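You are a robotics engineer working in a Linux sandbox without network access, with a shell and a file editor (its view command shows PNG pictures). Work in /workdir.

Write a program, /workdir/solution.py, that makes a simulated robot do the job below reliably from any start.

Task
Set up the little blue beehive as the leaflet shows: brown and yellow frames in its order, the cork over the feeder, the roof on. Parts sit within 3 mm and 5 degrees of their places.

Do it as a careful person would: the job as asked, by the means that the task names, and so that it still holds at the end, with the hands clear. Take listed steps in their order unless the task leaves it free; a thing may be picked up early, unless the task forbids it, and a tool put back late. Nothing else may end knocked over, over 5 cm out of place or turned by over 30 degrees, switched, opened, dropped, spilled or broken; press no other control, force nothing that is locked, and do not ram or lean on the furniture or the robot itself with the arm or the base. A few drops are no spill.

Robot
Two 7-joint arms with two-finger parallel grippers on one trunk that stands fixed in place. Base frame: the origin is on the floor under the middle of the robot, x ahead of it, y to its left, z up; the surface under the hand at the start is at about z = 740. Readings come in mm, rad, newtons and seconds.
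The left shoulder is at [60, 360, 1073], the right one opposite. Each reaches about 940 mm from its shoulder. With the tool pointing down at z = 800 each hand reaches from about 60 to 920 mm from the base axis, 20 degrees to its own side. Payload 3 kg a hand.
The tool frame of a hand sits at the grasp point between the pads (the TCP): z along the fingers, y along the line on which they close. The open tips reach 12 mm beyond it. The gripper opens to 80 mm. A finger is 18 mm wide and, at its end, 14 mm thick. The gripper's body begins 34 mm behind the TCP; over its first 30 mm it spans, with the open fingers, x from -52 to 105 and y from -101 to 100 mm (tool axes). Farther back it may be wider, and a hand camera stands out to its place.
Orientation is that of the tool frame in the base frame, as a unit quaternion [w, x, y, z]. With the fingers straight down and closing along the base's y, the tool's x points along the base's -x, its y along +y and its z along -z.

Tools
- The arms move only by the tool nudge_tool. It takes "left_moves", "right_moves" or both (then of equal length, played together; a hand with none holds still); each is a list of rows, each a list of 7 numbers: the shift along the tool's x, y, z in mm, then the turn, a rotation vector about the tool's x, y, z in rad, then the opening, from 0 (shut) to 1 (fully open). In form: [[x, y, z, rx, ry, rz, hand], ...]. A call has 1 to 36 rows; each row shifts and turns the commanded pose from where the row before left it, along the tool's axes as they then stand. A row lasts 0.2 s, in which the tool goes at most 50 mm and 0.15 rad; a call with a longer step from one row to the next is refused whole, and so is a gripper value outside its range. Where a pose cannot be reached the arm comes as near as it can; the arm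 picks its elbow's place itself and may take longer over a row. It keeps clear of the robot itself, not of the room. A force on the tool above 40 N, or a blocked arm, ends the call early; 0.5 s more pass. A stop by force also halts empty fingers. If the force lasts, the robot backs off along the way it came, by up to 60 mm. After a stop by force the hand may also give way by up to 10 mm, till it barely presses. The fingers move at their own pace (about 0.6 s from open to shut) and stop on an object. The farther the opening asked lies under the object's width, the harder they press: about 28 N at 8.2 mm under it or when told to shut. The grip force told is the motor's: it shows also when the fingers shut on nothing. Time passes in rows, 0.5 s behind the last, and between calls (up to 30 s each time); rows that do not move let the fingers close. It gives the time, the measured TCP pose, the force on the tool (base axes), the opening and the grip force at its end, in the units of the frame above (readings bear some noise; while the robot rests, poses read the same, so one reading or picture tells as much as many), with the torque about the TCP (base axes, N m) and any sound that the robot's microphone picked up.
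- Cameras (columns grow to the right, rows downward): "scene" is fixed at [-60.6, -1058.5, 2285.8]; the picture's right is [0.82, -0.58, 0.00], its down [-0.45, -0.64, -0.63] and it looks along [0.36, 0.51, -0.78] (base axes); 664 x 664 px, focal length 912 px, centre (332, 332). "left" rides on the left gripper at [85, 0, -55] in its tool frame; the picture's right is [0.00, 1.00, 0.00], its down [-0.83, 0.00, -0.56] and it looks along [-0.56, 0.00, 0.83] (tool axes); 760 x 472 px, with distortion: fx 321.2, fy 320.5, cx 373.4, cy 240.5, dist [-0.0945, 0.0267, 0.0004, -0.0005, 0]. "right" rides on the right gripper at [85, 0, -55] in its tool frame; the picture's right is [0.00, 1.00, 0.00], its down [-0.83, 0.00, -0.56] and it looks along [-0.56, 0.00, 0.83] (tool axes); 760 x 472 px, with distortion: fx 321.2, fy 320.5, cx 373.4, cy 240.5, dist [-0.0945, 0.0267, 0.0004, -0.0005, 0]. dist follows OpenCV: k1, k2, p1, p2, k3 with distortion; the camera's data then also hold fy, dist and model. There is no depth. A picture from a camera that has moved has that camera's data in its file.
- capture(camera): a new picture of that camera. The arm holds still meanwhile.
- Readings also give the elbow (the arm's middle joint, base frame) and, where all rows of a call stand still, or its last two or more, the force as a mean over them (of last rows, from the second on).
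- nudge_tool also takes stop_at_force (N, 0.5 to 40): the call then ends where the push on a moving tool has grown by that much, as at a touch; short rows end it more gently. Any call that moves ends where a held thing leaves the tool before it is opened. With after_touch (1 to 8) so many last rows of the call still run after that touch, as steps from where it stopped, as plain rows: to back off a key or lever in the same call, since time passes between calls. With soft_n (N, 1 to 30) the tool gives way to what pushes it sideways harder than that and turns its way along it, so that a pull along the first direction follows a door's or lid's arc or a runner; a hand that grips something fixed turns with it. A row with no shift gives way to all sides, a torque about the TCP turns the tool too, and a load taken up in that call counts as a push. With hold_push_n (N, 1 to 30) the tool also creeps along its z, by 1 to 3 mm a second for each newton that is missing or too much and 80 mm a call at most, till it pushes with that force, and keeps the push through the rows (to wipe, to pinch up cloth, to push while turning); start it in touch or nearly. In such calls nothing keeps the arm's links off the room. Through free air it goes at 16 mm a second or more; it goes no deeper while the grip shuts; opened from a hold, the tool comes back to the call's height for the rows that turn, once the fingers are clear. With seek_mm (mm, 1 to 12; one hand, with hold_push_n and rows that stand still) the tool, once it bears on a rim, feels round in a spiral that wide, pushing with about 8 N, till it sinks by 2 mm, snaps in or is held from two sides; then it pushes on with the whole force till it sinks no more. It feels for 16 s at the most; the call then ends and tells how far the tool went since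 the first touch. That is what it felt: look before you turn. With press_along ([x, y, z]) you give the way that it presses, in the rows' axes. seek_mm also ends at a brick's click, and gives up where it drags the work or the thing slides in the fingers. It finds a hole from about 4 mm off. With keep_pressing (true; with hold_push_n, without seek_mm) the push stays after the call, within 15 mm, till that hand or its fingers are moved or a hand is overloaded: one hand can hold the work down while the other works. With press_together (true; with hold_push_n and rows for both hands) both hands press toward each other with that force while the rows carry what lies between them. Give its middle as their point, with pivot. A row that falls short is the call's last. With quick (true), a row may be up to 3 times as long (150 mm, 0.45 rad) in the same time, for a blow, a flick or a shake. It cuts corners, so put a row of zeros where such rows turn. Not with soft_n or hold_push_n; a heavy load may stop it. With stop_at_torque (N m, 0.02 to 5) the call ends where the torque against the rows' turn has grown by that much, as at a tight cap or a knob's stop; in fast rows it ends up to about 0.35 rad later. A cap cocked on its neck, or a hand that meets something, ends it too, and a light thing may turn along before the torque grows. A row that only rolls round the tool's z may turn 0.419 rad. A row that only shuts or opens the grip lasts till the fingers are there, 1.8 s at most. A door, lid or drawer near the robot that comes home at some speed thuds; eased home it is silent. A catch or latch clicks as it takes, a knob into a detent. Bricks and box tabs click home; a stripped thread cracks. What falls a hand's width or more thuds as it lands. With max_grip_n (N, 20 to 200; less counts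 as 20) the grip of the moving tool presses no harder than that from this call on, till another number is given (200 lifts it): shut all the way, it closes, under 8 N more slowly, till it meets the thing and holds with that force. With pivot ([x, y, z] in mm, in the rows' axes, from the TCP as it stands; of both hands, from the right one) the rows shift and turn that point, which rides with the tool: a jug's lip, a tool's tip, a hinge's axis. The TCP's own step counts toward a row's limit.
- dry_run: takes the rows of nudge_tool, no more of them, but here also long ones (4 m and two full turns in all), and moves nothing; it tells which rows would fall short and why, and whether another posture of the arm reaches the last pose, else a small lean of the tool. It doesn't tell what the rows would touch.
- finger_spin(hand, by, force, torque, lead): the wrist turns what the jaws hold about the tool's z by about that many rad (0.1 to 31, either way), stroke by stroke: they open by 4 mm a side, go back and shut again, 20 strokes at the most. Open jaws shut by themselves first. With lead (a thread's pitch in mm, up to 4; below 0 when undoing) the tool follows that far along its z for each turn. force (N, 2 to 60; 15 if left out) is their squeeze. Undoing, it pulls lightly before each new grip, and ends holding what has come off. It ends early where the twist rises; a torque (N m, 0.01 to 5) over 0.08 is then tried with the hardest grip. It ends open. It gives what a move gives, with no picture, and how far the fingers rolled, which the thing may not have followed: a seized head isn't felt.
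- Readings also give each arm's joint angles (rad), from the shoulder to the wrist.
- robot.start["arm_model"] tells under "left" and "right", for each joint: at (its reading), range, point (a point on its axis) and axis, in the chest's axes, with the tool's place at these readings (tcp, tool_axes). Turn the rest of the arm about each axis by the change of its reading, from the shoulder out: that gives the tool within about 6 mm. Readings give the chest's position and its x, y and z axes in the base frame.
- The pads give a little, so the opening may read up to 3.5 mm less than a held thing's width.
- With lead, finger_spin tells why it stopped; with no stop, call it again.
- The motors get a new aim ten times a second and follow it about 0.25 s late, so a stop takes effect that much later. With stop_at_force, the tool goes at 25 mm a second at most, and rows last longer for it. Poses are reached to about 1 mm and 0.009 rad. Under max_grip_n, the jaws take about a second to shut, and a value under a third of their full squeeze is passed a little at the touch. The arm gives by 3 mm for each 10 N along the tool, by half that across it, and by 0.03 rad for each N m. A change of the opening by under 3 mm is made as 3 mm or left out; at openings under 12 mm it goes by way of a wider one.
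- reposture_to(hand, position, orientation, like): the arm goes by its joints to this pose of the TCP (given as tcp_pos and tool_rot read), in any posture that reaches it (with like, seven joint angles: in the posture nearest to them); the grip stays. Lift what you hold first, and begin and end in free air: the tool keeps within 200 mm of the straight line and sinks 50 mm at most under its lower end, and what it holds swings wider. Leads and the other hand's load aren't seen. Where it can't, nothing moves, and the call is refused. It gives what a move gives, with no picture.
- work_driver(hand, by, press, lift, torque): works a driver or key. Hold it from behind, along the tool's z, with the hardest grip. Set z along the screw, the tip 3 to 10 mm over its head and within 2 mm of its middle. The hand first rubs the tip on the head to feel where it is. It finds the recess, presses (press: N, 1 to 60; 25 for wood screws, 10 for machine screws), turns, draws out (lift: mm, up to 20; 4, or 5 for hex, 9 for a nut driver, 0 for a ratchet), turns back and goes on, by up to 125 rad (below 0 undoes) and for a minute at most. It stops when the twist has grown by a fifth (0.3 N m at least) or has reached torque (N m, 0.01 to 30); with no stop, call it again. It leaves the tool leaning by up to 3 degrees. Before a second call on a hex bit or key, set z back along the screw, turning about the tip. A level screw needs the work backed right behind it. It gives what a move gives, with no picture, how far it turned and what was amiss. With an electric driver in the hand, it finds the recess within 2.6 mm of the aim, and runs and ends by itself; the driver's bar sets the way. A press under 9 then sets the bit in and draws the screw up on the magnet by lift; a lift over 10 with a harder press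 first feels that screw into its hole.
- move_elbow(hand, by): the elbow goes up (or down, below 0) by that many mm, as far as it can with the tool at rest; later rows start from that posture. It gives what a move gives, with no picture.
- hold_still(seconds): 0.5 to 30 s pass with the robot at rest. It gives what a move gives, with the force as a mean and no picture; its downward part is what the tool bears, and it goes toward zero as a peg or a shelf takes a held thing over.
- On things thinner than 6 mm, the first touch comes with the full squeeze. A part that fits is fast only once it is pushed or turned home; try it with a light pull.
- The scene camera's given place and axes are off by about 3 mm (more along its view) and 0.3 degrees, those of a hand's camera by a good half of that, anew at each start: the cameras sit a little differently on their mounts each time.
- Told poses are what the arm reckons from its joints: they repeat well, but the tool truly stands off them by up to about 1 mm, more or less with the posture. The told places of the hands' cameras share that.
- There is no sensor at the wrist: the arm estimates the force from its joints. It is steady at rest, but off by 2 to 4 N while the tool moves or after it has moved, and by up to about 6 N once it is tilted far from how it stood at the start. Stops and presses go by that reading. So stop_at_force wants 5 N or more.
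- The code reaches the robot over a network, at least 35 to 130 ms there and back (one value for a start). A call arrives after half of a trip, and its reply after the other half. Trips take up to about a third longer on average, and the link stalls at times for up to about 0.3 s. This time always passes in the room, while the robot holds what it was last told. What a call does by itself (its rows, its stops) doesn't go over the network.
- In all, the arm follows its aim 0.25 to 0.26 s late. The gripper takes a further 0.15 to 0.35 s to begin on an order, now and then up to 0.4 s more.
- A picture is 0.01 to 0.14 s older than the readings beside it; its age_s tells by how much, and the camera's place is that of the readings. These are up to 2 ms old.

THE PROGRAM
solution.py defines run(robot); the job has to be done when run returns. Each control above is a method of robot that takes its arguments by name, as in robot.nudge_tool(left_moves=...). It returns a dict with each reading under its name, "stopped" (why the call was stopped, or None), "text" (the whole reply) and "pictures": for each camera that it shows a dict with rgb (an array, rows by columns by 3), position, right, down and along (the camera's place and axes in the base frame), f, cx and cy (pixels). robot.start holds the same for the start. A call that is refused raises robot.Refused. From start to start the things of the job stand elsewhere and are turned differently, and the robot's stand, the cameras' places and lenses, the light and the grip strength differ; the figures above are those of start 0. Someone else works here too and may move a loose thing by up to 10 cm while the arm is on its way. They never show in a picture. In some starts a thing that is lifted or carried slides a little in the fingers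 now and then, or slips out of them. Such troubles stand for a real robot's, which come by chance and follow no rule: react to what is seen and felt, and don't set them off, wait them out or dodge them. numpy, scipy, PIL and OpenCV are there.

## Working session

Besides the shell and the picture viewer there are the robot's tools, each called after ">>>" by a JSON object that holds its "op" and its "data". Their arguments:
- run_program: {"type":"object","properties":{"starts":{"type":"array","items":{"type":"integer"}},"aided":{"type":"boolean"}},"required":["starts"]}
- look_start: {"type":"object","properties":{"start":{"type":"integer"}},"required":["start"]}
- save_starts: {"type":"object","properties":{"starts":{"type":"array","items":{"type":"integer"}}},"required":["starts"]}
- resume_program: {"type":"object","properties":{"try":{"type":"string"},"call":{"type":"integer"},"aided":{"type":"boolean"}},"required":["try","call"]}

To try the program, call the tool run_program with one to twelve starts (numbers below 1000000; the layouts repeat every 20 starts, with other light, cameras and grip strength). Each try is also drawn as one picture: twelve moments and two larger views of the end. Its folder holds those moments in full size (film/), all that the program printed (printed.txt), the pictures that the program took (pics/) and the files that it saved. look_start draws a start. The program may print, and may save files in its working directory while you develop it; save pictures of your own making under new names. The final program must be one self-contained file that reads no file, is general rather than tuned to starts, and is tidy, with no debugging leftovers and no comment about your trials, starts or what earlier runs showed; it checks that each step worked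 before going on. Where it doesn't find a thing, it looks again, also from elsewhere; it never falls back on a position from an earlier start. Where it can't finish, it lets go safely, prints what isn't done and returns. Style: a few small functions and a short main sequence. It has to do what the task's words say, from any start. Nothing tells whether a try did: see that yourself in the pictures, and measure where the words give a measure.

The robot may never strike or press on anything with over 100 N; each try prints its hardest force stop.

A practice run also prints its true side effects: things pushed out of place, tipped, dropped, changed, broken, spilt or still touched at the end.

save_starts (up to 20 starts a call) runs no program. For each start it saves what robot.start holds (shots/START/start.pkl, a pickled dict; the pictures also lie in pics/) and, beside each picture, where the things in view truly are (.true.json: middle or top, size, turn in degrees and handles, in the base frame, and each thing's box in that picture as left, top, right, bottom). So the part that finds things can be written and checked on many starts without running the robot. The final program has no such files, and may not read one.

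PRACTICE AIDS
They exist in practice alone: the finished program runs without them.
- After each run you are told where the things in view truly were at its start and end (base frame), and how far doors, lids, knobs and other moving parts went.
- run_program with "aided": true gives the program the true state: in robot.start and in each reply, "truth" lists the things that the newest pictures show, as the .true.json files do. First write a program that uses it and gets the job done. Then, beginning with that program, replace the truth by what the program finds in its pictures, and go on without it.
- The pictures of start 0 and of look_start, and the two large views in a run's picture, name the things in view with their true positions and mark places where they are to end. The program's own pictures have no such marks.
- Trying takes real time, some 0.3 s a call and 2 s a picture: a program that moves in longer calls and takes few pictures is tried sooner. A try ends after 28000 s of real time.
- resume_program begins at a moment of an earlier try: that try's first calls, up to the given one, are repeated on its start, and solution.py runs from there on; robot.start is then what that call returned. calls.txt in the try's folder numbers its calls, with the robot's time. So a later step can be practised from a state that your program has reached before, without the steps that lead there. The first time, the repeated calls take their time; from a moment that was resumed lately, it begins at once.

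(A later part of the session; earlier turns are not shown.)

```bash
cd /workdir; cat src/c_vision.py
```

```text
# ---------------------------------------------------------------- seeing

def sample(image, pixels):
    """The values of an image at any array of pixels; 0 beyond its border."""
    flat = pixels.reshape(-1, 2).astype(np.float32)
    grid = np.resize(flat, (len(flat) // 1024 + 1, 1024, 2))
    values = cv2.remap(image, grid, None, cv2.INTER_LINEAR)
    return values.reshape(-1, *image.shape[2:])[:len(flat)].reshape(pixels.shape[:-1] + image.shape[2:])


def smooth(image):
    return cv2.GaussianBlur(np.float32(image), (0, 0), 0.8)


def clarity(gx, gy, nx, ny):
    """How clearly, from 0 to 1, colour slopes (gx, gy) show an edge with the normal (nx, ny)."""
    across, along = (np.sqrt(dot(g, g)) for g in (gx * nx + gy * ny, gx * ny - gy * nx))
    strength = np.maximum(across - 1.5 * along, 0)
    return strength / (strength + 0.04)


class View:
    """One picture of a hand camera. Bodies are the (shape, pose) pairs that rode with the hand."""

    def __init__(self, picture, mount=HERE, bodies=()):
        axes = Rotation.from_matrix(np.c_[picture["right"], picture["down"], picture["along"]])
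        self.told = pose(axes.as_matrix(), picture["position"])
        self.camera = self.told @ mount
        self.lens = np.r_[picture["f"], picture.get("fy", picture["f"]), picture["cx"], picture["cy"],
                          picture.get("dist", np.zeros(5))].tolist()
        self.image, self.bodies, self.tints = picture["rgb"], list(bodies), {}
        self.height, self.width = self.image.shape[:2]
        self.slopes = [cv2.Sobel(np.log(smooth(self.image) + 40), -1, dx, 1 - dx, scale=1 / 8) for dx in (1, 0)]

    @property
    def hsv(self):
        return cv2.cvtColor(smooth(self.image) / 255, cv2.COLOR_RGB2HSV)

    def keep_changes(self, older_image):
        """Makes searches pass over whatever looks as it did in an older picture from the same place."""
        now, before = smooth(self.image), smooth(older_image)
        before *= np.median((now + 1) / (before + 1), axis=(0, 1))
        expected = np.clip(now, *[bound(before, np.ones((7, 7))) for bound in (cv2.erode, cv2.dilate)])
        changed = abs(np.log((now + 20) / (expected + 20))).max(-1) > 0.12
        changed = cv2.dilate(cv2.erode(np.uint8(changed), np.ones((3, 3))), np.ones((11, 11)))
        self.edges_by_direction *= changed
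        return self

    def project(self, points):
        fx, fy, cx, cy, k1, k2, p1, p2, k3 = self.lens
        inward = inv(self.camera)[:3].astype(points.dtype)
        local = inward[:, :3] @ points.reshape(-1, 3).T + inward[:, 3:]
        x, y = np.clip(local[:2] / np.maximum(local[2], 1), -2, 2)
        r = x * x + y * y
        gain = 1 + r * (k1 + r * (k2 + r * k3)) + 2 * p1 * y + 2 * p2 * x
        pixels = np.stack([(x * gain + p2 * r) * fx + cx, (y * gain + p1 * r) * fy + cy], -1)
        return pixels.reshape(points.shape[:-1] + (2,))

    def covers(self, pixels):
        column, row = pixels[..., 0], pixels[..., 1]
        return (column > 4) & (column < self.width - 5) & (row > 4) & (row < self.height - 5)

    def outline(self, points, directions):
        """The pixels of edge points and the picture's normals to their edges."""
        pixels = self.project(points)
        along = self.project(points + 0.5 * directions) - pixels + 1e-9
        return pixels, unit(np.stack([along[..., 1], -along[..., 0]], -1))

    def facing(self, edges, places):
        """What share of each edge's length is turned to the camera, for one pose or an array of them."""
        points, directions, first, second = edges.transpose(1, 0, 2)
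        eyes = (inv(places) @ self.camera)[..., :3, 3].astype(edges.dtype)
        a, b, along = (eyes @ v.T - dot(points, v) for v in (first, second, directions))
        squares = dot(eyes, eyes)[..., None] - 2 * eyes @ points.T + dot(points, points)
        return ((a * b < 0) | (a > 0) & (dot(first, second) < 0.8)) * np.sqrt(abs(1.001 - along ** 2 / squares))

    def edges_of(self, shape, place, others=()):
        """The edge points of a shape that show in this view, and their directions, in the shape's axes."""
        points = apply(place, shape.edges[:, 0])
        seen = (self.facing(shape.edges, place) > 0.25) & self.covers(self.project(points))
        for body, at in [(shape, place), *others, *self.bodies]:
            seen[seen] = ~body.hides(apply(inv(at), points[seen]), (inv(at) @ self.camera)[:3, 3])
        return shape.edges[seen, 0], shape.edges[seen, 1]

    def nearest_edges(self, pixels, normals, reach):
        """For each pixel, the offset along its normal to the likeliest edge, and that edge's clarity."""
        offsets = np.arange(-reach - 0.5, reach + 0.6, 0.5)
        line = pixels[:, None] + offsets[:, None] * normals[:, None]
        lines = line + np.multiply.outer((-1.2, 0, 1.2), normals[:, None, ::-1] * (1, -1))
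        profile = clarity(*(sample(s, lines) for s in self.slopes), *normals.T[:, :, None, None]).mean(0)
        before, here, after = profile[:, :-2], profile[:, 1:-1], profile[:, 2:]
        peaks = here * (here >= before) * (here > after)
        best = np.arange(len(pixels)), (peaks * np.exp(-(offsets[1:-1] / reach) ** 2)).argmax(1)
        fine = (after - before)[best] / np.maximum((2 * here - before - after)[best], 1e-6) / 4
        return offsets[1:-1][best[1]] + np.clip(fine, -0.25, 0.25), peaks[best]

    def tinted(self, colour):
        """A weight that is 1 at and beside the pixels of a colour (ranges of hue, saturation and value)."""
        if colour not in self.tints:
            hsv, (low, high) = self.hsv, np.transpose(np.float64(colour))
            hsv[..., 0] = (hsv[..., 0] - low[0]) % 360 + low[0]
            inside = cv2.dilate(cv2.erode(cv2.inRange(hsv, low, high), np.ones((3, 3))), np.ones((9, 9)))
            self.tints[colour] = 0.4 + 0.6 * np.float32(inside > 0)
        return self.tints[colour]

    @cached_property
    def edges_by_direction(self):
        """Eight maps of the clarity of edges, from 0 to 255."""
        normals = np.float32([(np.cos(a), np.sin(a)) for a in np.arange(8) * np.pi / 8])
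        return np.array([np.uint8(255 * clarity(*self.slopes, nx, ny) + 0.5) for nx, ny in normals])

    def pixels_per_mm(self, points):
        return self.lens[0] / np.median(np.linalg.norm(points - self.camera[:3, 3], axis=-1))

    def bustle(self, thing, points, others):
        """How many edges of a thing's colour, and of no other known thing, lie around each point."""
        edges = self.edges_by_direction.max(0) / np.float32(255) * self.tinted(thing.colour) ** 4
        for shape, place in [*others, *self.bodies]:
            for corners in (apply(place, solid) for solid in shape.solids):
                if corners[:, 2].max() > MAT + 4:
                    cv2.fillConvexPoly(edges, cv2.convexHull(np.int32(self.project(corners))), 0)
        blur = 0.4 * thing.shape.radius * self.pixels_per_mm(points)
        around = cv2.GaussianBlur(edges, (0, 0), blur) * cv2.GaussianBlur(self.tinted(thing.colour), (0, 0), blur) ** 6
        return sample(around, self.project(points))

    def rough_judge(self, thing, blur, count):
        """A quick score for arrays of poses, from some edge points that may be off by blur pixels."""
        patch = np.ones((2 * round(blur / 2) + 1,) * 2)
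        maps = np.array([cv2.GaussianBlur(cv2.dilate(np.uint8(edges * self.tinted(thing.colour)), patch), (0, 0), blur / 2)
                         for edges in self.edges_by_direction])
        bar = 20 + 0.6 * maps.mean(0, dtype=np.float32)
        edges = np.float32(RANDOM.permutation(thing.shape.edges)[:count])

        def judge(places):
            places = np.float32(places)
            pixels, normals = self.outline(apply(places, edges[:, 0]), edges[:, 1] @ np.swapaxes(places[..., :3, :3], -1, -2))
            covered = self.covers(pixels)
            column, row = np.int32(pixels[..., 0] + 0.5) * covered, np.int32(pixels[..., 1] + 0.5) * covered
            direction = np.int32(np.arctan2(normals[..., 1], normals[..., 0]) * 8 / np.pi + 8.5) % 8
            return ((maps[direction, row, column] - bar[row, column]) * covered * self.facing(edges, places)).sum(-1)
        return judge


NUDGES = twist(0.01 * np.eye(6))
RANDOM = np.random.default_rng(0)
GLIMPSE = 60  # an outline shorter than this tells nothing
STILL_THERE, FOUND, BEYOND_DOUBT = 0.26, 0.33, 0.4  # the least qualities of matches


class Match(namedtuple("Match", "place borne shown")):
    """A pose of a thing, with the length of its outline that should show and that the views bear out."""

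    evidence = property(lambda self: self.borne - 0.25 * self.shown)
    quality = property(lambda self: self.borne / (self.shown + 15))


def best_of(matches):
    return max(matches, key=lambda match: match.evidence)


def edge_equations(view, place, edges, motions, reach):
    """Weighted linear equations for how much of each small motion brings edge points onto the picture's edges."""
    points = apply(place, edges[0])
    pixels, normals = view.outline(points, edges[1] @ place[:3, :3].T)
    offsets, strengths = view.nearest_edges(pixels, normals, reach)
    rates = ((view.project(apply(motions, points)) - pixels) * normals).sum(-1).T / 0.01
    return np.c_[rates, offsets] * (strengths / np.sqrt(1 + (offsets / (0.25 * reach)) ** 2))[:, None]


def solve(equations):
    rows = np.vstack(equations)
    return np.linalg.lstsq(rows[:, :-1], rows[:, -1], rcond=None)[0]


def fit(shape, start, views, others, spread, frame):
    """The pose near start at which a shape's edges lie on those of the views. Spread tells, for the
    three shifts and the three turns along the axes of a frame, how far off start may be."""
    total, place, stiffness = np.zeros(6), start, 1.5 / np.maximum(spread, 0.01)
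    for reach in (6, 4, 2.5, 2):
        seen = [view.edges_of(shape, place, others) for view in views]
        for _ in range(2):
            equations = [edge_equations(view, place, edges, about(frame, NUDGES), reach)
                         for view, edges in zip(views, seen) if len(edges[0])]
            total += solve([*equations, np.c_[np.diag(stiffness), -stiffness * total]])
            place = about(frame, twist(total)) @ start
    return place


def rate(thing, place, views, others):
    """The match of a thing at a pose. Edges of one direction alone count for nothing."""
    totals = np.zeros(2)
    for view in views:
        points, directions = view.edges_of(thing.shape, place, others)
        if len(points):
            points, directions = apply(place, points), directions @ place[:3, :3].T
            lengths = thing.shape.spacing * np.linalg.norm(np.cross(directions, unit(points - view.camera[:3, 3])), axis=1)
            pixels, normals = view.outline(points, directions)
            offsets, strengths = view.nearest_edges(pixels, normals, 2)
            borne = strengths * np.exp(-(offsets / 1.5) ** 2) * sample(view.tinted(thing.colour), pixels)
            totals += [2 * np.sqrt(abs(np.linalg.det(normals.T * lengths * w @ normals))) for w in (borne, 1)]
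    return Match(place, *totals)


def distinct(thing, places, scores, count, apart):
    """The best few poses, leaving out those that put the thing nearly where a better one does."""
    places, kept = places[np.argsort(-scores)[:60 * count]], []
    marks = thing.shape.bounds * (Z if thing.round else 1)
    while len(places) and len(kept) < count:
        kept.append(places[0])
        places = places[np.linalg.norm(apply(places, marks) - apply(places[0], marks), axis=-1).max(1) > apart]
    return np.array(kept)


def roam(thing, guesses, views, spread, frame):
    """A few poses that roughly explain the views, got by letting ever fewer of the best guesses wander."""
    def judge(blur):
        count = 80 if blur > 4 else 140
        judges = [v.rough_judge(thing, min(blur * v.pixels_per_mm(guesses[:, :3, 3]), 12), count) for v in views]
        return lambda places: np.concatenate([sum(j(some) for j in judges) for some in np.array_split(places, places.size // 16000 + 1)])

    counts = (250, 42, 13, 7) if len(guesses) > 25000 else (42, 13, 7) if len(guesses) > 2000 else (14, 5, 3)
    places = distinct(thing, guesses, judge(6)(guesses), counts[0], 8)
    for count, (blur, size) in zip(counts[1:], [(6, 1.5), (4, 1.0), (2, 0.4)][4 - len(counts):]):
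        score = judge(blur)
        for _ in range(4):
            steps = twist(RANDOM.normal(size=(len(places), 30, 6)) * spread * np.linspace(0, size, 30)[:, None])
            tries = places[:, None] @ steps if frame is None else about(frame, steps) @ places[:, None]
            places = tries[np.arange(len(places)), score(tries).argmax(1)]
        places = distinct(thing, places, score(places), count, 4)
    return places


def plausible(thing, place, others):
    """1 for a thing that rests on something; less if it floats or sinks in, and 0 if it is a known thing of its kind."""
    middle = apply(place, thing.shape.middle)
    if any(shape is thing.shape and np.linalg.norm(apply(at, shape.middle) - middle) < 10 for shape, at in others):
        return 0
    sunk = np.any([shape.distance(apply(inv(at) @ place, thing.shape.wire)) < -2.5 for shape, at in others], axis=0)
    return np.exp(-max(0, abs(clearance([(thing.shape, place)], others, 20)) - 3) / 8 - 5 * sunk.mean())


def recognise(thing, guesses, views, others, spread, frame=None, resting=False):
    """The best match of a thing in the views; the first guess is also tried as it is. Spread is
    along the axes of a frame, or the thing's own. A resting thing has to touch something."""
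    matches = []
    for start in (guesses[0], *roam(thing, guesses, views, spread, frame)):
        place = fit(thing.shape, start, views, others, spread, start if frame is None else frame)
        match = rate(thing, place, views, others)
        matches.append(match._replace(borne=match.borne * plausible(thing, place, others)) if resting else match)
    return best_of(matches)


def track(thing, views, others, spread, frame=None, drops=()):
    """The match of a thing near where it was, or lower by any of some drops. If that is poor it is
    sought farther off, in the ways in which it is loose. It counts as moved only if that suits the
    views clearly better."""
    def refit(start, play):
        axes = start if frame is None else frame
        match = rate(thing, fit(thing.shape, start, views, others, play, axes), views, others)
        strayed = untwist(about(inv(axes), match.place @ inv(start))) / spread
        return match._replace(borne=match.borne * np.exp(-strayed @ strayed / 25))

    def better(old, new):
        return new if new.evidence > max(old.evidence, 0) + 0.06 * old.shown + 3 else old

    match = better(refit(thing.place, spread / 8), best_of(refit(shift(z=-drop) @ thing.place, spread) for drop in (0, *drops)))
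    if match.quality < FOUND and match.shown > GLIMPSE:
        loose = spread * (spread > 1)
        far = recognise(thing, jitter(match.place, 4 * loose, frame, 800), views, others, loose, frame)
        if far.quality > BEYOND_DOUBT:
            return better(match, far)
    return match


def jitter(place, spread, frame=None, count=400):
    """Guesses around a pose, beginning with the pose itself."""
    steps = twist(RANDOM.normal(size=(count, 6)) * spread * np.linspace(0, 2, count)[:, None])
    return about(place if frame is None else frame, steps) @ place


def busy_spots(thing, views, others, low, high, count):
    """Places for a thing's middle between two corners, most of them where its colour has many edges."""
    spots = RANDOM.uniform(low, high, size=(5 * count, 3))
    weights = sum(np.sqrt(view.bustle(thing, spots, others)) for view in views) ** 3.5 + 1e-15
    return RANDOM.choice(spots, count, p=weights / weights.sum())


def scatter(thing, rest, views, others, area):
    """Guesses of a thing at rest on the table or the mat, between two corners (x, y)."""
    count = int(np.clip(np.prod(area[1] - area[0]) / 3, 1500, 20000))
    places = twist(np.outer(RANDOM.uniform(0, 360, count), np.eye(6)[5])) @ rest @ shift(*-thing.shape.middle)
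    height = -apply(places[0], thing.shape.corners)[:, 2].min()
    places[:, :3, 3] += busy_spots(thing, views, others, [*area[0], TABLE + height], [*area[1], MAT + 2 + height], count)
    return places


def search(thing, views, others, area):
    """The best match of a thing at rest in an area. Its other rests are tried unless it is plainly upright."""
    matches = []
    for rest in thing.rests:
        guesses = scatter(thing, rest, views, others, np.array(area, float))
        matches.append(recognise(thing, guesses, views, others, thing.play, resting=True))
        if matches[0].quality > 0.6 and matches[0].shown > 500:
            break
    return best_of(matches)


def hunt(thing, views, others, count=50000):
    """The best match of a thing that may have tumbled into any pose near where it was."""
    (low, high), alike = around(thing, 180), [other for other in others if other[0] is thing.shape]
    rests = [pose(thing.place[:3, :3]) @ a @ b @ shift(*-thing.shape.middle) for a, b in product(thing.turns, thing.rests)]
    turns = RANDOM.normal(size=(count, 6)) * RANDOM.exponential(30, (count, 1)) * (0, 0, 0, 1, 1, 1)
    guesses = twist(turns) @ RANDOM.choice(rests, count)
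    guesses[:, :3, 3] += busy_spots(thing, views, alike, [*low, TABLE], [*high, 920], count)
    for size in (3, 1.5, 0):
        match = recognise(thing, guesses, views, others, thing.play, resting=True)
        guesses = jitter(match.place, size * thing.play, count=3000)
    return match


def around(thing, distance):
    return thing.middle[:2] - distance, thing.middle[:2] + distance


def calibrate(hive, views, others):
    """How a camera truly sits on its mount, and the hive's pose, from views of it with different wrist turns."""
    start = shift(*hive[:2, 3], MAT) @ turn(Z, untwist(hive)[5])
    total, stiffness = np.zeros(12), 1.5 / np.array([5, 5, 0.2, 0.05, 0.05, 3, 2, 2, 2, 0.4, 0.4, 0.4])
    for reach in (8, 8, 6, 6, 4, 4, 3, 3, 2, 2, 2, 2):
        hive, equations = start @ twist(total[:6]), [np.c_[np.diag(stiffness), -stiffness * total]]
        for view in views:
            view.camera = view.told @ twist(total[6:])
            motions = np.vstack([about(hive, NUDGES), about(view.camera, inv(NUDGES))])
            equations.append(edge_equations(view, hive, view.edges_of(HIVE, hive, others), motions, reach))
        total += solve(equations)
    return twist(total[6:]), hive
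```

```bash
cd /workdir; cat src/d_arm.py src/e_plan.py
```

```text
# ---------------------------------------------------------------- the arms

DOWN = turn(Y, 180)
LENS = np.array([85.0, 0.0, -55.0])
TRAVEL_HEIGHT, CLEAR_HEIGHT = 1005, 915
REACH = 705
APPROACH = shift(z=-35)


class Trouble(Exception):
    """A step went wrong; the message tells how."""


def raised(tool, height=TRAVEL_HEIGHT):
    return shift(z=max(0, height - tool[2, 3])) @ tool


class Arm:
    def __init__(self, robot, name):
        self.robot, self.name, self.reading = robot, name, robot.start
        self.side = 1 if name == "left" else -1
        chest = np.array(robot.start["chest position"])
        self.shoulder = chest + np.array(robot.start["arm_model"][name]["point"][0]) @ robot.start["chest axes"]
        self.opening, self.mount = 80.0, HERE
        self.home, self.posture = shift(470, 600 * self.side, 1100) @ DOWN, robot.start[name + "_joint angles"]

    @property
    def tool(self):
        rotation = Rotation.from_quat(np.roll(self.reading[self.name + "_tool_rot"], -1))
        return pose(rotation.as_matrix(), self.reading[self.name + "_tcp_pos"])

    @property
    def width(self):
        return self.reading[self.name + "_grip_width"]

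    @property
    def parked(self):
        return gap(self.tool, self.home)[0] < 30

    def bearing(self, position):
        return np.degrees(np.arctan2(*(position[:2] - self.shoulder[:2])[::-1]))

    def wrist(self, tool):
        """The tool's yaw at which the wrist is in the middle of its range, and how far it is turned from there."""
        middle = self.bearing(tool[:3, 3]) - 45 * self.side
        yaw = untwist(swing(tool[:3, 2], -Z) @ tool @ DOWN)[5]
        return middle, (yaw - middle + 180) % 360 - 180

    def stretch(self, tool):
        """How far the wrist's centre is from the shoulder, here or at the height of travel."""
        offsets = [(inv(t)[:3] @ np.r_[self.shoulder, 1]) for t in (tool, raised(tool))]
        return max(np.hypot(np.hypot(x, y) - 88, z + 207) for x, y, z in offsets)

    def strain(self, tool):
        """How awkward a pose is for the arm; 0 at best."""
        return ((angle(tool[:3, 2], -Z) / 25) ** 2 + (self.wrist(tool)[1] / 100) ** 4
                + (max(0, self.stretch(tool) - REACH + 40) / 30) ** 2)

    def eased(self, tool, pivot):
        """A pose leaned about a pivot just enough to be in reach."""
        axis = np.cross(pivot - self.shoulder, Z)
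        leaned = (about(shift(*pivot), turn(axis, lean)) @ tool for lean in range(0, 40, 2))
        return next((t for t in leaned if self.stretch(t) < REACH), tool)

    def vantage(self, target, height, yaw, slant=28):
        """A tool pose at a height from which the camera sees a target slant degrees off the vertical."""
        back = (height - LENS[2] - target[2]) * np.tan(np.radians(slant)) - LENS[0]
        return self.eased(shift(*target[:2], height) @ turn(Z, self.bearing(target) + yaw) @ shift(-back) @ DOWN, target)

    def rows(self, goals, pace, swivel=7):
        """Rows through the goals, at most pace mm and swivel degrees each, that keep the wrist in its range."""
        path = [self.tool]
        for goal in goals:
            a, b = (np.r_[t[:3, 3], untwist(swing(-Z, t[:3, 2]))[3:5], sum(self.wrist(t))] for t in (path[-1], goal))
            count = int(max(np.linalg.norm((b - a)[:3]) / pace, np.linalg.norm((b - a)[3:]) / swivel)) + 1
            path += [twist([*c[:5], 0]) @ turn(Z, c[5]) @ DOWN for c in np.linspace(a, b, count + 1)[1:]]
        steps = [untwist(inv(a) @ b) for a, b in zip(path, path[1:])]
        return [[*s[:3].tolist(), *np.radians(s[3:]).tolist(), self.opening / 80] for s in steps]

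    def route(self, goal):
        return raised(self.tool), raised(goal), goal

    def reaches(self, goal):
        reply = self.robot.dry_run(**{self.name + "_moves": self.rows(self.route(goal), 150, 40)})
        return "short" not in reply["text"]

    def move(self, *goals, pace=40, touch=None, press=None):
        """Goes through some poses, and tells whether it got there. With touch it stops where it meets
        that force; with press it keeps pushing along the fingers with that force."""
        options = {name: force for name, force in (("stop_at_force", touch), ("hold_push_n", press)) if force}
        rows = self.rows(goals, pace) + self.rows([self.tool], pace)
        for first in range(0, len(rows), 36):
            self.reading = self.robot.nudge_tool(**{self.name + "_moves": rows[first:first + 36]}, **options)
            if self.reading["stopped"] or "out of reach" in self.reading["text"]:
                break
        return not self.reading["stopped"] and gap(self.tool, goals[-1])[0] < 10

    def unwind(self):
        """Brings the joints back to an easy posture, high over the table."""
        self.move(raised(self.tool, 1100))
        self.reading = self.robot.reposture_to(
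            hand=self.name, position=self.reading[self.name + "_tcp_pos"],
            orientation=self.reading[self.name + "_tool_rot"], like=self.posture)

    def travel(self, goal):
        """Goes up, across and down; slowly and by feel where things may be in the way."""
        clear = raised(goal, CLEAR_HEIGHT)
        arrived = self.move(*self.route(clear))
        if not arrived and not self.reading["stopped"]:
            self.unwind()
            arrived = self.move(*self.route(clear))
        if not arrived or clear[2, 3] > goal[2, 3] and not self.move(clear, goal, touch=12):
            raise Trouble(f"the {self.name} arm stopped short ({self.reading['stopped'] or 'out of reach'})")

    def grip(self, opening):
        self.opening = min(opening, 80)
        self.reading = self.robot.nudge_tool(**{self.name + "_moves": self.rows([self.tool] * 2, 1)})

    def release(self):
        self.grip(max(self.width + 6, 13))
        self.move(self.tool @ APPROACH, touch=20)

    def look(self):
        picture = self.robot.capture(camera=self.name)["pictures"][self.name]
        return View(picture, self.mount, hand_bodies(self.tool, self.width)[:3])


# ---------------------------------------------------------------- choosing grips

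MEETING = shift(520, 0, 1030)

Hold = namedtuple("Hold", "cost arm grip turned tool rise")
Plan = namedtuple("Plan", "cost pick put relay")


def opening_for(grip, margin):
    return np.clip(grip.width + 2 * margin, 13, 80)


def holds(arms, part, place, skew):
    """The ways to hold a part that is at a place, the easiest first. To get in reach the tool may be
    skew degrees off the grip; it then stays back by what its lower finger dips too much."""
    ways = []
    for arm, grip, turned in product(arms, part.grips, part.turns):
        ideal = place @ turned @ grip.pose
        if angle(ideal[:3, 2], -Z) < 55:
            tool = arm.eased(ideal, ideal[:3, 3])
            if gap(tool, ideal)[1] < skew + 1 and arm.stretch(tool) < REACH:
                dip = abs(tool[:3, 1] @ ideal[:3, 2]) * (grip.width / 2 + 18)
                tool = tool @ shift(z=min(0, 4 - dip))
                ways.append(Hold(grip.cost + arm.strain(tool) + gap(tool, ideal)[1], arm, grip, turned, tool, 0))
    return sorted(ways, key=lambda way: way.cost)


def fit_to_pick(hold, others):
    """A hold with the cost of a tight spot added; None if the open hand has no room. The fingers
    may stop a little short, or come askew."""
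    opening = opening_for(hold.grip, 4.5)
    for roll in sorted({share * hold.grip.roll for share in (-1, -0.5, 0, 0.5, 1)}, key=abs):
        for short in (0, 1.2, 2.4):
            tool = hold.tool @ about(shift(z=8), turn(X, roll)) @ shift(z=-short)
            room = clearance(hand_bodies(tool, opening) + hand_bodies(tool @ APPROACH, opening), others, floor=short - 1.4)
            if room > 1:
                return hold._replace(cost=hold.cost + (8 - room) ** 2 / 6 + abs(roll) + 3 * short, tool=tool)
            if room < short - 1.4:
                break
    return None


def fit_to_put(hold, others):
    """A hold with the least rise over the seat at which the fingers can open; None if that is too high."""
    rise = 0
    while rise < 14:
        room = clearance(hand_bodies(shift(z=rise) @ hold.tool, opening_for(hold.grip, 2.5)), others, 4)
        if room > 0.9:
            return hold._replace(cost=hold.cost + (rise / 6) ** 2 + (4 - room) / 4, rise=rise)
        rise += max(1, int(1 - room))
    return None


def with_room(ways, fitting, others):
    """The easiest holds that pass a fitting, one for each arm and grip."""
    found = {}
    for hold in ways:
        key = hold.arm, id(hold.grip)
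        if len(found) < 40 and key not in found and (fitted := fitting(hold, others)):
            found[key] = fitted
    return sorted(found.values(), key=lambda hold: hold.cost)


def direct_plans(picks, puts, others):
    """Plans in which one hand carries the part all the way."""
    pairs = [(a, b) for a, b in product(picks, puts) if a.arm is b.arm and a.grip is b.grip]
    for a, b in sorted(pairs, key=lambda both: both[0].cost + both[1].cost)[:200]:
        if (pick := fit_to_pick(a, others)) and (put := fit_to_put(b, others)):
            yield Plan(pick.cost + put.cost, pick, put, None)


def meeting(giver, first, second):
    """The part's pose for a handover between two grips on it: the hands meet in a V."""
    up, across = -unit(first[:3, 2] + second[:3, 2]), giver.side * unit(second[:3, 2] - first[:3, 2])
    return MEETING @ inv(pose(np.c_[np.cross(across, up), across, up], (first + second)[:3, 3] / 2))


def relay_plans(part, picks, puts, others):
    """Plans in which the part changes hands; their relay is the taking hand's hold."""
    picks, puts, plans = with_room(picks, fit_to_pick, others), with_room(puts, fit_to_put, others), []
    for pick, put, turned in product(picks, puts, part.turns[::3 if part.round else 1]):
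        first, second = pick.grip.pose, turned @ put.grip.pose
        if pick.arm is not put.arm and 65 < angle(first[:3, 2], second[:3, 2]) < 140:
            place = meeting(pick.arm, first, second)
            relay = put._replace(turned=turned, tool=place @ second)
            strain = pick.arm.strain(place @ first) + put.arm.strain(relay.tool)
            plans.append(Plan(pick.cost + put.cost + strain / 3 + 12, pick, put, relay))
    for plan in sorted(plans, key=lambda plan: plan.cost):
        giving, taking = (hand_bodies(t, opening_for(hold.grip, 4.5))
                          for t, hold in ((giving_pose(plan), plan.pick), (plan.relay.tool, plan.put)))
        if clearance(giving, taking) > 4:
            yield plan


def giving_pose(plan):
    return plan.relay.tool @ inv(plan.relay.turned @ plan.relay.grip.pose) @ plan.pick.grip.pose


def plans(arms, part, place, others):
    """Ways to bring a part from a place to its seat: the best direct ones, then those with a handover."""
    picks, puts = holds(arms, part, place, 14), holds(arms, part, part.base.place @ part.seat, 0)
    for some in (direct_plans(picks, puts, others), relay_plans(part, picks, puts, others)):
        yield from sorted(islice(some, 40), key=lambda plan: plan.cost)


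def elbow_room(spot, others):
    """How far it is from a spot to the nearest thing that stands on the table; tall ones count as nearer."""
    points = np.vstack([apply(place, shape.wire) for shape, place in others])
    points = points[points[:, 2] > MAT + 4]
    return (np.linalg.norm(points[:, :2] - spot[:2], axis=1) - 0.6 * (points[:, 2] - MAT)).min()


def footholds(arms, part, others):
    """(arm, tool pose) pairs that set the shut finger tips on top of a part, the easiest first."""
    columns = np.vstack([part.middle, (part.middle + apply(part.place, part.shape.bounds)) / 2])[:, None] + np.outer(range(60, -30, -1), Z)
    spots = [spot for column in columns for spot in column[part.shape.distance(apply(inv(part.place), column)) < 0][:1]]
    found = []
    for spot, yaw, lean in product(spots, range(0, 360, 15), (0, 18, -18, 32, -32)):
        tool = shift(*spot + (3 + abs(lean) / 7) * Z) @ turn(Z, yaw) @ turn(Y, lean) @ DOWN @ shift(z=-12)
        strain, arm = min(((arm.strain(tool), arm) for arm in arms), key=lambda both: both[0])
        if strain < 4 and clearance(hand_bodies(tool, 0) + hand_bodies(shift(z=40) @ tool, 0), others, 3, 2) > 2:
            found.append((strain + np.linalg.norm((spot - part.middle)[:2]) / 10, arm, tool))
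    return [entry[1:] for entry in sorted(found, key=lambda entry: entry[0])]


def drags(arms, part, others):
    """Ways to slide a part into the open under the finger tips: (arm, tool pose, shift)."""
    def cost(way):
        return way[0] / 10 - sum(elbow_room(part.middle + step, others) for step in (way, 130 * unit(way)))

    ways = [length * turn(Z, heading)[:3, 0] for length in (15, 30, 60, 90) for heading in range(0, 360, 15)]
    ways = [way for way in sorted(ways, key=cost)
            if clearance([(part.shape, shift(*step[:2], 6) @ part.place) for step in np.linspace(0, way, 13)[1:]], others, 1, -1.5) > -1.5]
    ways[:8] = sorted(ways[:8], key=lambda way: not any(plans(arms, part, shift(*way) @ part.place, others)))
    for way, (arm, tool) in product(ways, footholds(arms, part, others)):
        passing = [shift(*way * share) @ tool for share in (1, 0.5)]
        if all(arm.strain(at) < 5 and clearance(hand_bodies(at, 0), others, 3, 2) > 2 for at in passing):
            yield arm, tool, way


def clear_spot(arm, part, board, others):
    """A pose in which an arm can lay the part in its hand on the bare table in front of the board."""
    def cost(move):
        return arm.strain(move @ arm.tool) - min(elbow_room(apply(move, part.middle)[0], others), 200) / 20

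    height = part.middle[2] - part.heights.min()
    spots = apply(board, np.linspace((-200 - part.shape.radius, -250, 0), (-200 - part.shape.radius, 250, 0), 11))
    return min((shift(*spot[:2], TABLE + height) @ turn(Z, yaw) @ shift(*-part.middle)
                for spot in spots for yaw in range(0, 360, 30)), key=cost) @ part.place
```

```bash
cd /workdir/dev; cat sub.py build.sh debug.py inject.py; ls ../runs | tail -15; df -h /workdir | tail -1
```

```text
def sub(f,*pairs):
    f='/workdir/src/'+f if '/' not in f else f
    s=open(f).read()
    for a,b in pairs:
        assert a in s,(f,a)
        s=s.replace(a,b)
    open(f,'w').write(s)
cd /workdir; if [ "$1" = final ]; then cat src/*.py > solution.py; else cat src/*.py dev/debug.py $1 > solution.py; fi; python3 -c "import ast;ast.parse(open('solution.py').read())"; wc -l solution.py


# ---- development logging
import pickle, time, traceback
np.set_printoptions(suppress=True, precision=1, linewidth=200)
_LOG = open('log.txt', 'w'); _TRUTH = []; _T0 = time.time(); _N = [0]; _STATE = {}
_NAME = {'feeder': 'hive feeder', 'cork': 'cork bung', 'roof': 'hive roof', 'hive': 'hive body', 'brown frame': 'brown comb frame', 'yellow frame': 'yellow foundation frame', 'board': 'hive parts board'}
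def _log(*a): print(f'{time.time()-_T0:4.0f}s #{_N[0]}', *a, file=_LOG, flush=True)
def _err(t):
    c = [t.middle - x['centre'] for x in _TRUTH if x['name'] == _NAME.get(t.name, t.name) and 'centre' in x]
    return 'err ' + str(min(c, key=np.linalg.norm).round(1)) if c else ''
def _shot(view, items, label):
    px = [view.project(apply(p, view.edges_of(t.shape, p, _STATE['job'].others(t))[0])) for t, p in items]
    im = np.ascontiguousarray((255 * (view.image / 255) ** .8).astype(np.uint8)[:, :, ::-1])
    for q, col in zip(px, ((255, 0, 255), (0, 255, 0), (255, 255, 0))):
        for a in q: cv2.circle(im, tuple(np.int32(a * 16)), 12, col, -1, cv2.LINE_AA, 4)
    cv2.putText(im, f'{view.n} {label}', (5, 22), 0, .7, (0, 255, 255), 2)
    cv2.imwrite(f'v{view.n:03d}.jpg', im)
class _Robot:
    def __init__(s, r): s.r = r; s.start = r.start; s.Refused = r.Refused; s.pics = 0
    def __getattr__(s, k):
        def f(**kw):
            out = getattr(s.r, k)(**kw); _N[0] += 1
            if k == 'capture': _TRUTH[:] = out.get('truth', []); s.pics += 1; _STATE['pic'] = out['pictures'][kw['camera']]
            if k == 'nudge_tool' and out['stopped']: _log('   STOP', out['stopped'].replace('the force on the tool changed by as much as was asked', 'touch').split(';')[0], kw.get('stop_at_force'))
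            if k == 'nudge_tool' and 'short' in out['text']: _log('   SHORT', [l for l in out['text'].split('\n') if 'short' in l])
            if k == 'nudge_tool' and 'sound' in out['text']: _log('   SOUND', [l for l in out['text'].split('\n') if 'sound' in l])
            if k == 'dry_run' and 'short' in out['text']: _log('   dry', out['text'][:150])
            if k == 'reposture_to': _log('   REPOSTURE', out[kw['hand'] + '_joint angles'])
            return out
        return f
def _wrap(cls, name, after=None, before=None):
    f = getattr(cls, name)
    def g(s, *a, **k):
        if before: before(s, *a, **k)
        try: r = f(s, *a, **k)
        except Trouble as e:
            if not hasattr(e, 'told'): _log('TROUBLE in', name, str(e)[:110]); e.told = 1
            raise
        if after: after(s, r, *a, **k)
        return r
    setattr(cls, name, g)
def _all(j): return (j.hive, j.board, *j.parts)
def _look(s, v):
    v.n = s.robot.pics; _STATE['views'] = (_STATE.get('views', []) + [v])[-2:]
    job = _STATE['job']; pic = dict(_STATE['pic']); pic['rgb'] = cv2.imencode('.png', pic['rgb'])[1]
    pickle.dump(dict(pic=pic, mount=s.mount, tool=s.tool, width=s.width, call=_N[0], truth=list(_TRUTH), arm=s.name, joints=s.reading[s.name + '_joint angles'], places=[t.place for t in _all(job)]), open(f'v{v.n:03d}.pkl', 'wb'))
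_wrap(Arm, 'look', _look)
_wrap(Arm, 'unwind', before=lambda s: _log('   UNWIND', s.name, s.reading[s.name + '_joint angles'], s.tool[:3, 3]))
def _q(s, t, views): m = rate(t, t.place, views, s.others(t)); return f'q{m.quality:.2f}/{m.shown:.0f}'
def _pre(s, t, *a, **k): _STATE['before'] = t.middle
def _follow(s, r, t, views, *a, **k):
    if t.name != 'hive' or not r or rate(t, t.place, views, s.others(t)).quality < .4 or np.linalg.norm(t.middle - _STATE['before']) > 1.5: _log(f'   v{views[-1].n} follow', t.name, '' if r else 'FALSE', _q(s, t, views), 'moved', t.middle - _STATE['before'], _err(t))
    if (t.name != 'hive' and not t.fitted) or not r:
        for v in views: _shot(v, [(t, t.place), (s.hive, s.hive.place)], 'follow ' + t.name)
_wrap(Job, 'follow', _follow, _pre)
def _locate(tag):
    def f(s, r, t, *a):
        vs = _STATE['views']; e = untwist(off_seat(t)) if t.base.place is not None else np.full(6, 99); _log(f'v{vs[-1].n} {tag}', t.name, '' if r else 'FALSE', _q(s, t, vs), t.middle, 'tilt', round(angle(t.place[:3, 2], Z)), _err(t), e if np.linalg.norm(e[:3]) < 40 else '')
        for v in vs: _shot(v, [(t, t.place), (s.hive, s.hive.place)], tag + ' ' + t.name)
    return f
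_wrap(Job, 'locate', _locate('LOCATE')); _wrap(Job, 'sits', _locate('SITS'))
_wrap(Job, 'examine', lambda s, r, t, *a: _log(f'  v{_STATE["views"][-1].n} examine q{r.quality:.2f}/{r.shown:.0f}', apply(r.place, t.shape.middle)[0]) if r.quality < BEYOND_DOUBT else 0)
def _dump(s, name): pickle.dump(dict(call=_N[0], places=[t.place for t in _all(s)], fitted=[t.fitted for t in _all(s)], mounts=[a.mount for a in s.arms], postures=[a.posture for a in s.arms]), open(name, 'wb'))
def _survey(s, r):
    _log('SURVEY', s.hive.place[:3, 3], s.board.place[:3, 3], [untwist(a.mount) for a in s.arms])
    pickle.dump([t.place for t in _all(s)], open('places.pkl', 'wb')); _STATE['surveyed'] = 1
_wrap(Job, 'survey', _survey)
_wrap(Job, 'install', before=lambda s, t: _dump(s, f'state{s.parts.index(t)}.pkl'))
_wrap(Job, 'find', lambda s, r, t, v: _log('FIND', t.name, apply(r, t.shape.middle)[0], round(angle(r[:3, 2], Z))) if 'surveyed' in _STATE else 0)
_cal = Job.calibrate
_wrap(Job, 'calibrate', lambda s, r, a, e: _log('  CAL', a.name, r, _q(s, s.hive, _STATE['views'])))
_wrap(Job, 'find_hive', lambda s, r, *a: _log('FIND hive', s.hive.place[:3, 3]) if 'surveyed' in _STATE else 0)
def _show(h): return f"{h.arm.name[0]} c{h.cost:.1f} at{(h.grip.pose[:3,3]).round()} w{h.grip.width} tilt{angle(h.tool[:3,2],-Z):.0f} wr{h.arm.wrist(h.tool)[1]:.0f} st{h.arm.stretch(h.tool):.0f} rise{h.rise}"
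_wrap(Job, 'plan', lambda s, p, t: _log('  PLAN', _show(p.pick), '>', _show(p.put), 'RELAY' if p.relay else '') if p else _log('  NO PLAN'))
_wrap(Job, 'unwedge', lambda s, r, t: _log('  UNWEDGED', t.middle))
_wrap(Job, 'set_down', lambda s, r, t: _log('  SET DOWN', t.middle))
_wrap(Job, 'seize', lambda s, r, t, h, *a: _log('  SEIZED width', h.arm.width, 'q3', h.arm.reading[h.arm.name + '_joint angles'][:3]))
_off_seat = off_seat
def off_seat(part, rise=None):
    e = _off_seat(part, rise or 0)
    if rise is not None:
        a = _STATE['job'].holder; top = apply(e, part.shape.bounds[-1] * Z)[0] - part.shape.bounds[-1] * Z
        _log(f'     at{rise:.0f}', untwist(e), 'top', top[:2], 'high', round((apply(e, part.shape.bounds) - part.shape.bounds)[:, 2].max(), 1), 'F', a.reading[a.name + '_ft_force'])
    return e
for _n in ('put', 'lift', 'hand_over', 'let_go'): _wrap(Job, _n)
_init = Job.__init__
def _job(s, r): _init(s, r); _STATE['job'] = s
Job.__init__ = _job
_run = run
def run(robot):
    try: _run(_Robot(robot))
    except Exception: _log(traceback.format_exc()); print('CRASH')
    import resource; _u = resource.getrusage(resource.RUSAGE_SELF); _log('END', sum(p.fitted for p in _STATE['job'].parts), 'MB', _u.ru_maxrss // 1024, 'cpu', round(_u.ru_utime))


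# ---- development: open the fingers on the way with some parts, to practise the recovery
_DROP = {}
_lift0 = Job.lift
def _lift(job, part, pick):
    _lift0(job, part, pick)
    if not _DROP:
        rng = _DROP['rng'] = np.random.default_rng(int(abs(job.arms[0].robot.start['left_tcp_pos'][0] * 1000)))
        _DROP['parts'] = {*rng.choice(range(2, 8), 2, replace=False).tolist(), int(rng.choice([10, 11])), int(rng.choice([0, 1, 8, 9, 10, 11, 12]))}
        _log('WILL DROP', _DROP['parts'])
    k, arm, rng = job.parts.index(part), pick.arm, _DROP['rng']
    if k in _DROP['parts'] and _DROP.get('plan'):
        _DROP['parts'].remove(k); plan = _DROP['plan']
        rows = arm.rows([raised(giving_pose(plan) if plan.relay else plan.put.tool)], 40); total = len(rows)
        n = int(max(0, rng.uniform(-0.2, 1.0)) * total); rows = rows[:n + 2]; wide = min(80, arm.width + 12)
        rows += arm.rows([arm.tool] * 2, 1)
        for r in rows[n:]: r[6] = wide / 80
        arm.reading = arm.robot.nudge_tool(**{arm.name + '_moves': rows}); arm.grip(0)
        _log('DROPPED', part.name, n, total, arm.tool[:3, 3])
Job.lift = _lift
_wrap(Job, 'plan', lambda s, p, t: _DROP and _DROP.update(plan=p))
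_plan0 = Job.plan
def _plan(s, t):
    p = _plan0(s, t)
    if not _DROP:
        rng = _DROP['rng'] = np.random.default_rng(int(abs(s.arms[0].robot.start['left_tcp_pos'][0] * 1000)))
        _DROP['parts'] = {*rng.choice(range(2, 8), 2, replace=False).tolist(), int(rng.choice([10, 11])), int(rng.choice([0, 1, 8, 9, 10, 11, 12]))}
        _log('WILL DROP', _DROP['parts'])
    _DROP['plan'] = p
    return p
Job.plan = _plan
_install0 = Job.install
def _install(s, t):
    try: _install0(s, t)
    except Trouble as e:
        _log('GIVEN UP', t.name); print('GIVEN UP', t.name)
        if t.name in ('feeder', 'crown board'): raise
Job.install = _install
015_start2
015_start3
015_start5
015_start7
015_start9
016_start20
016_start21
016_start22
016_start23
016_start24
016_start25
016_start26
016_start27
016_start32
016_start39
/dev/vda        252G  9.8G   72G  13% /
```

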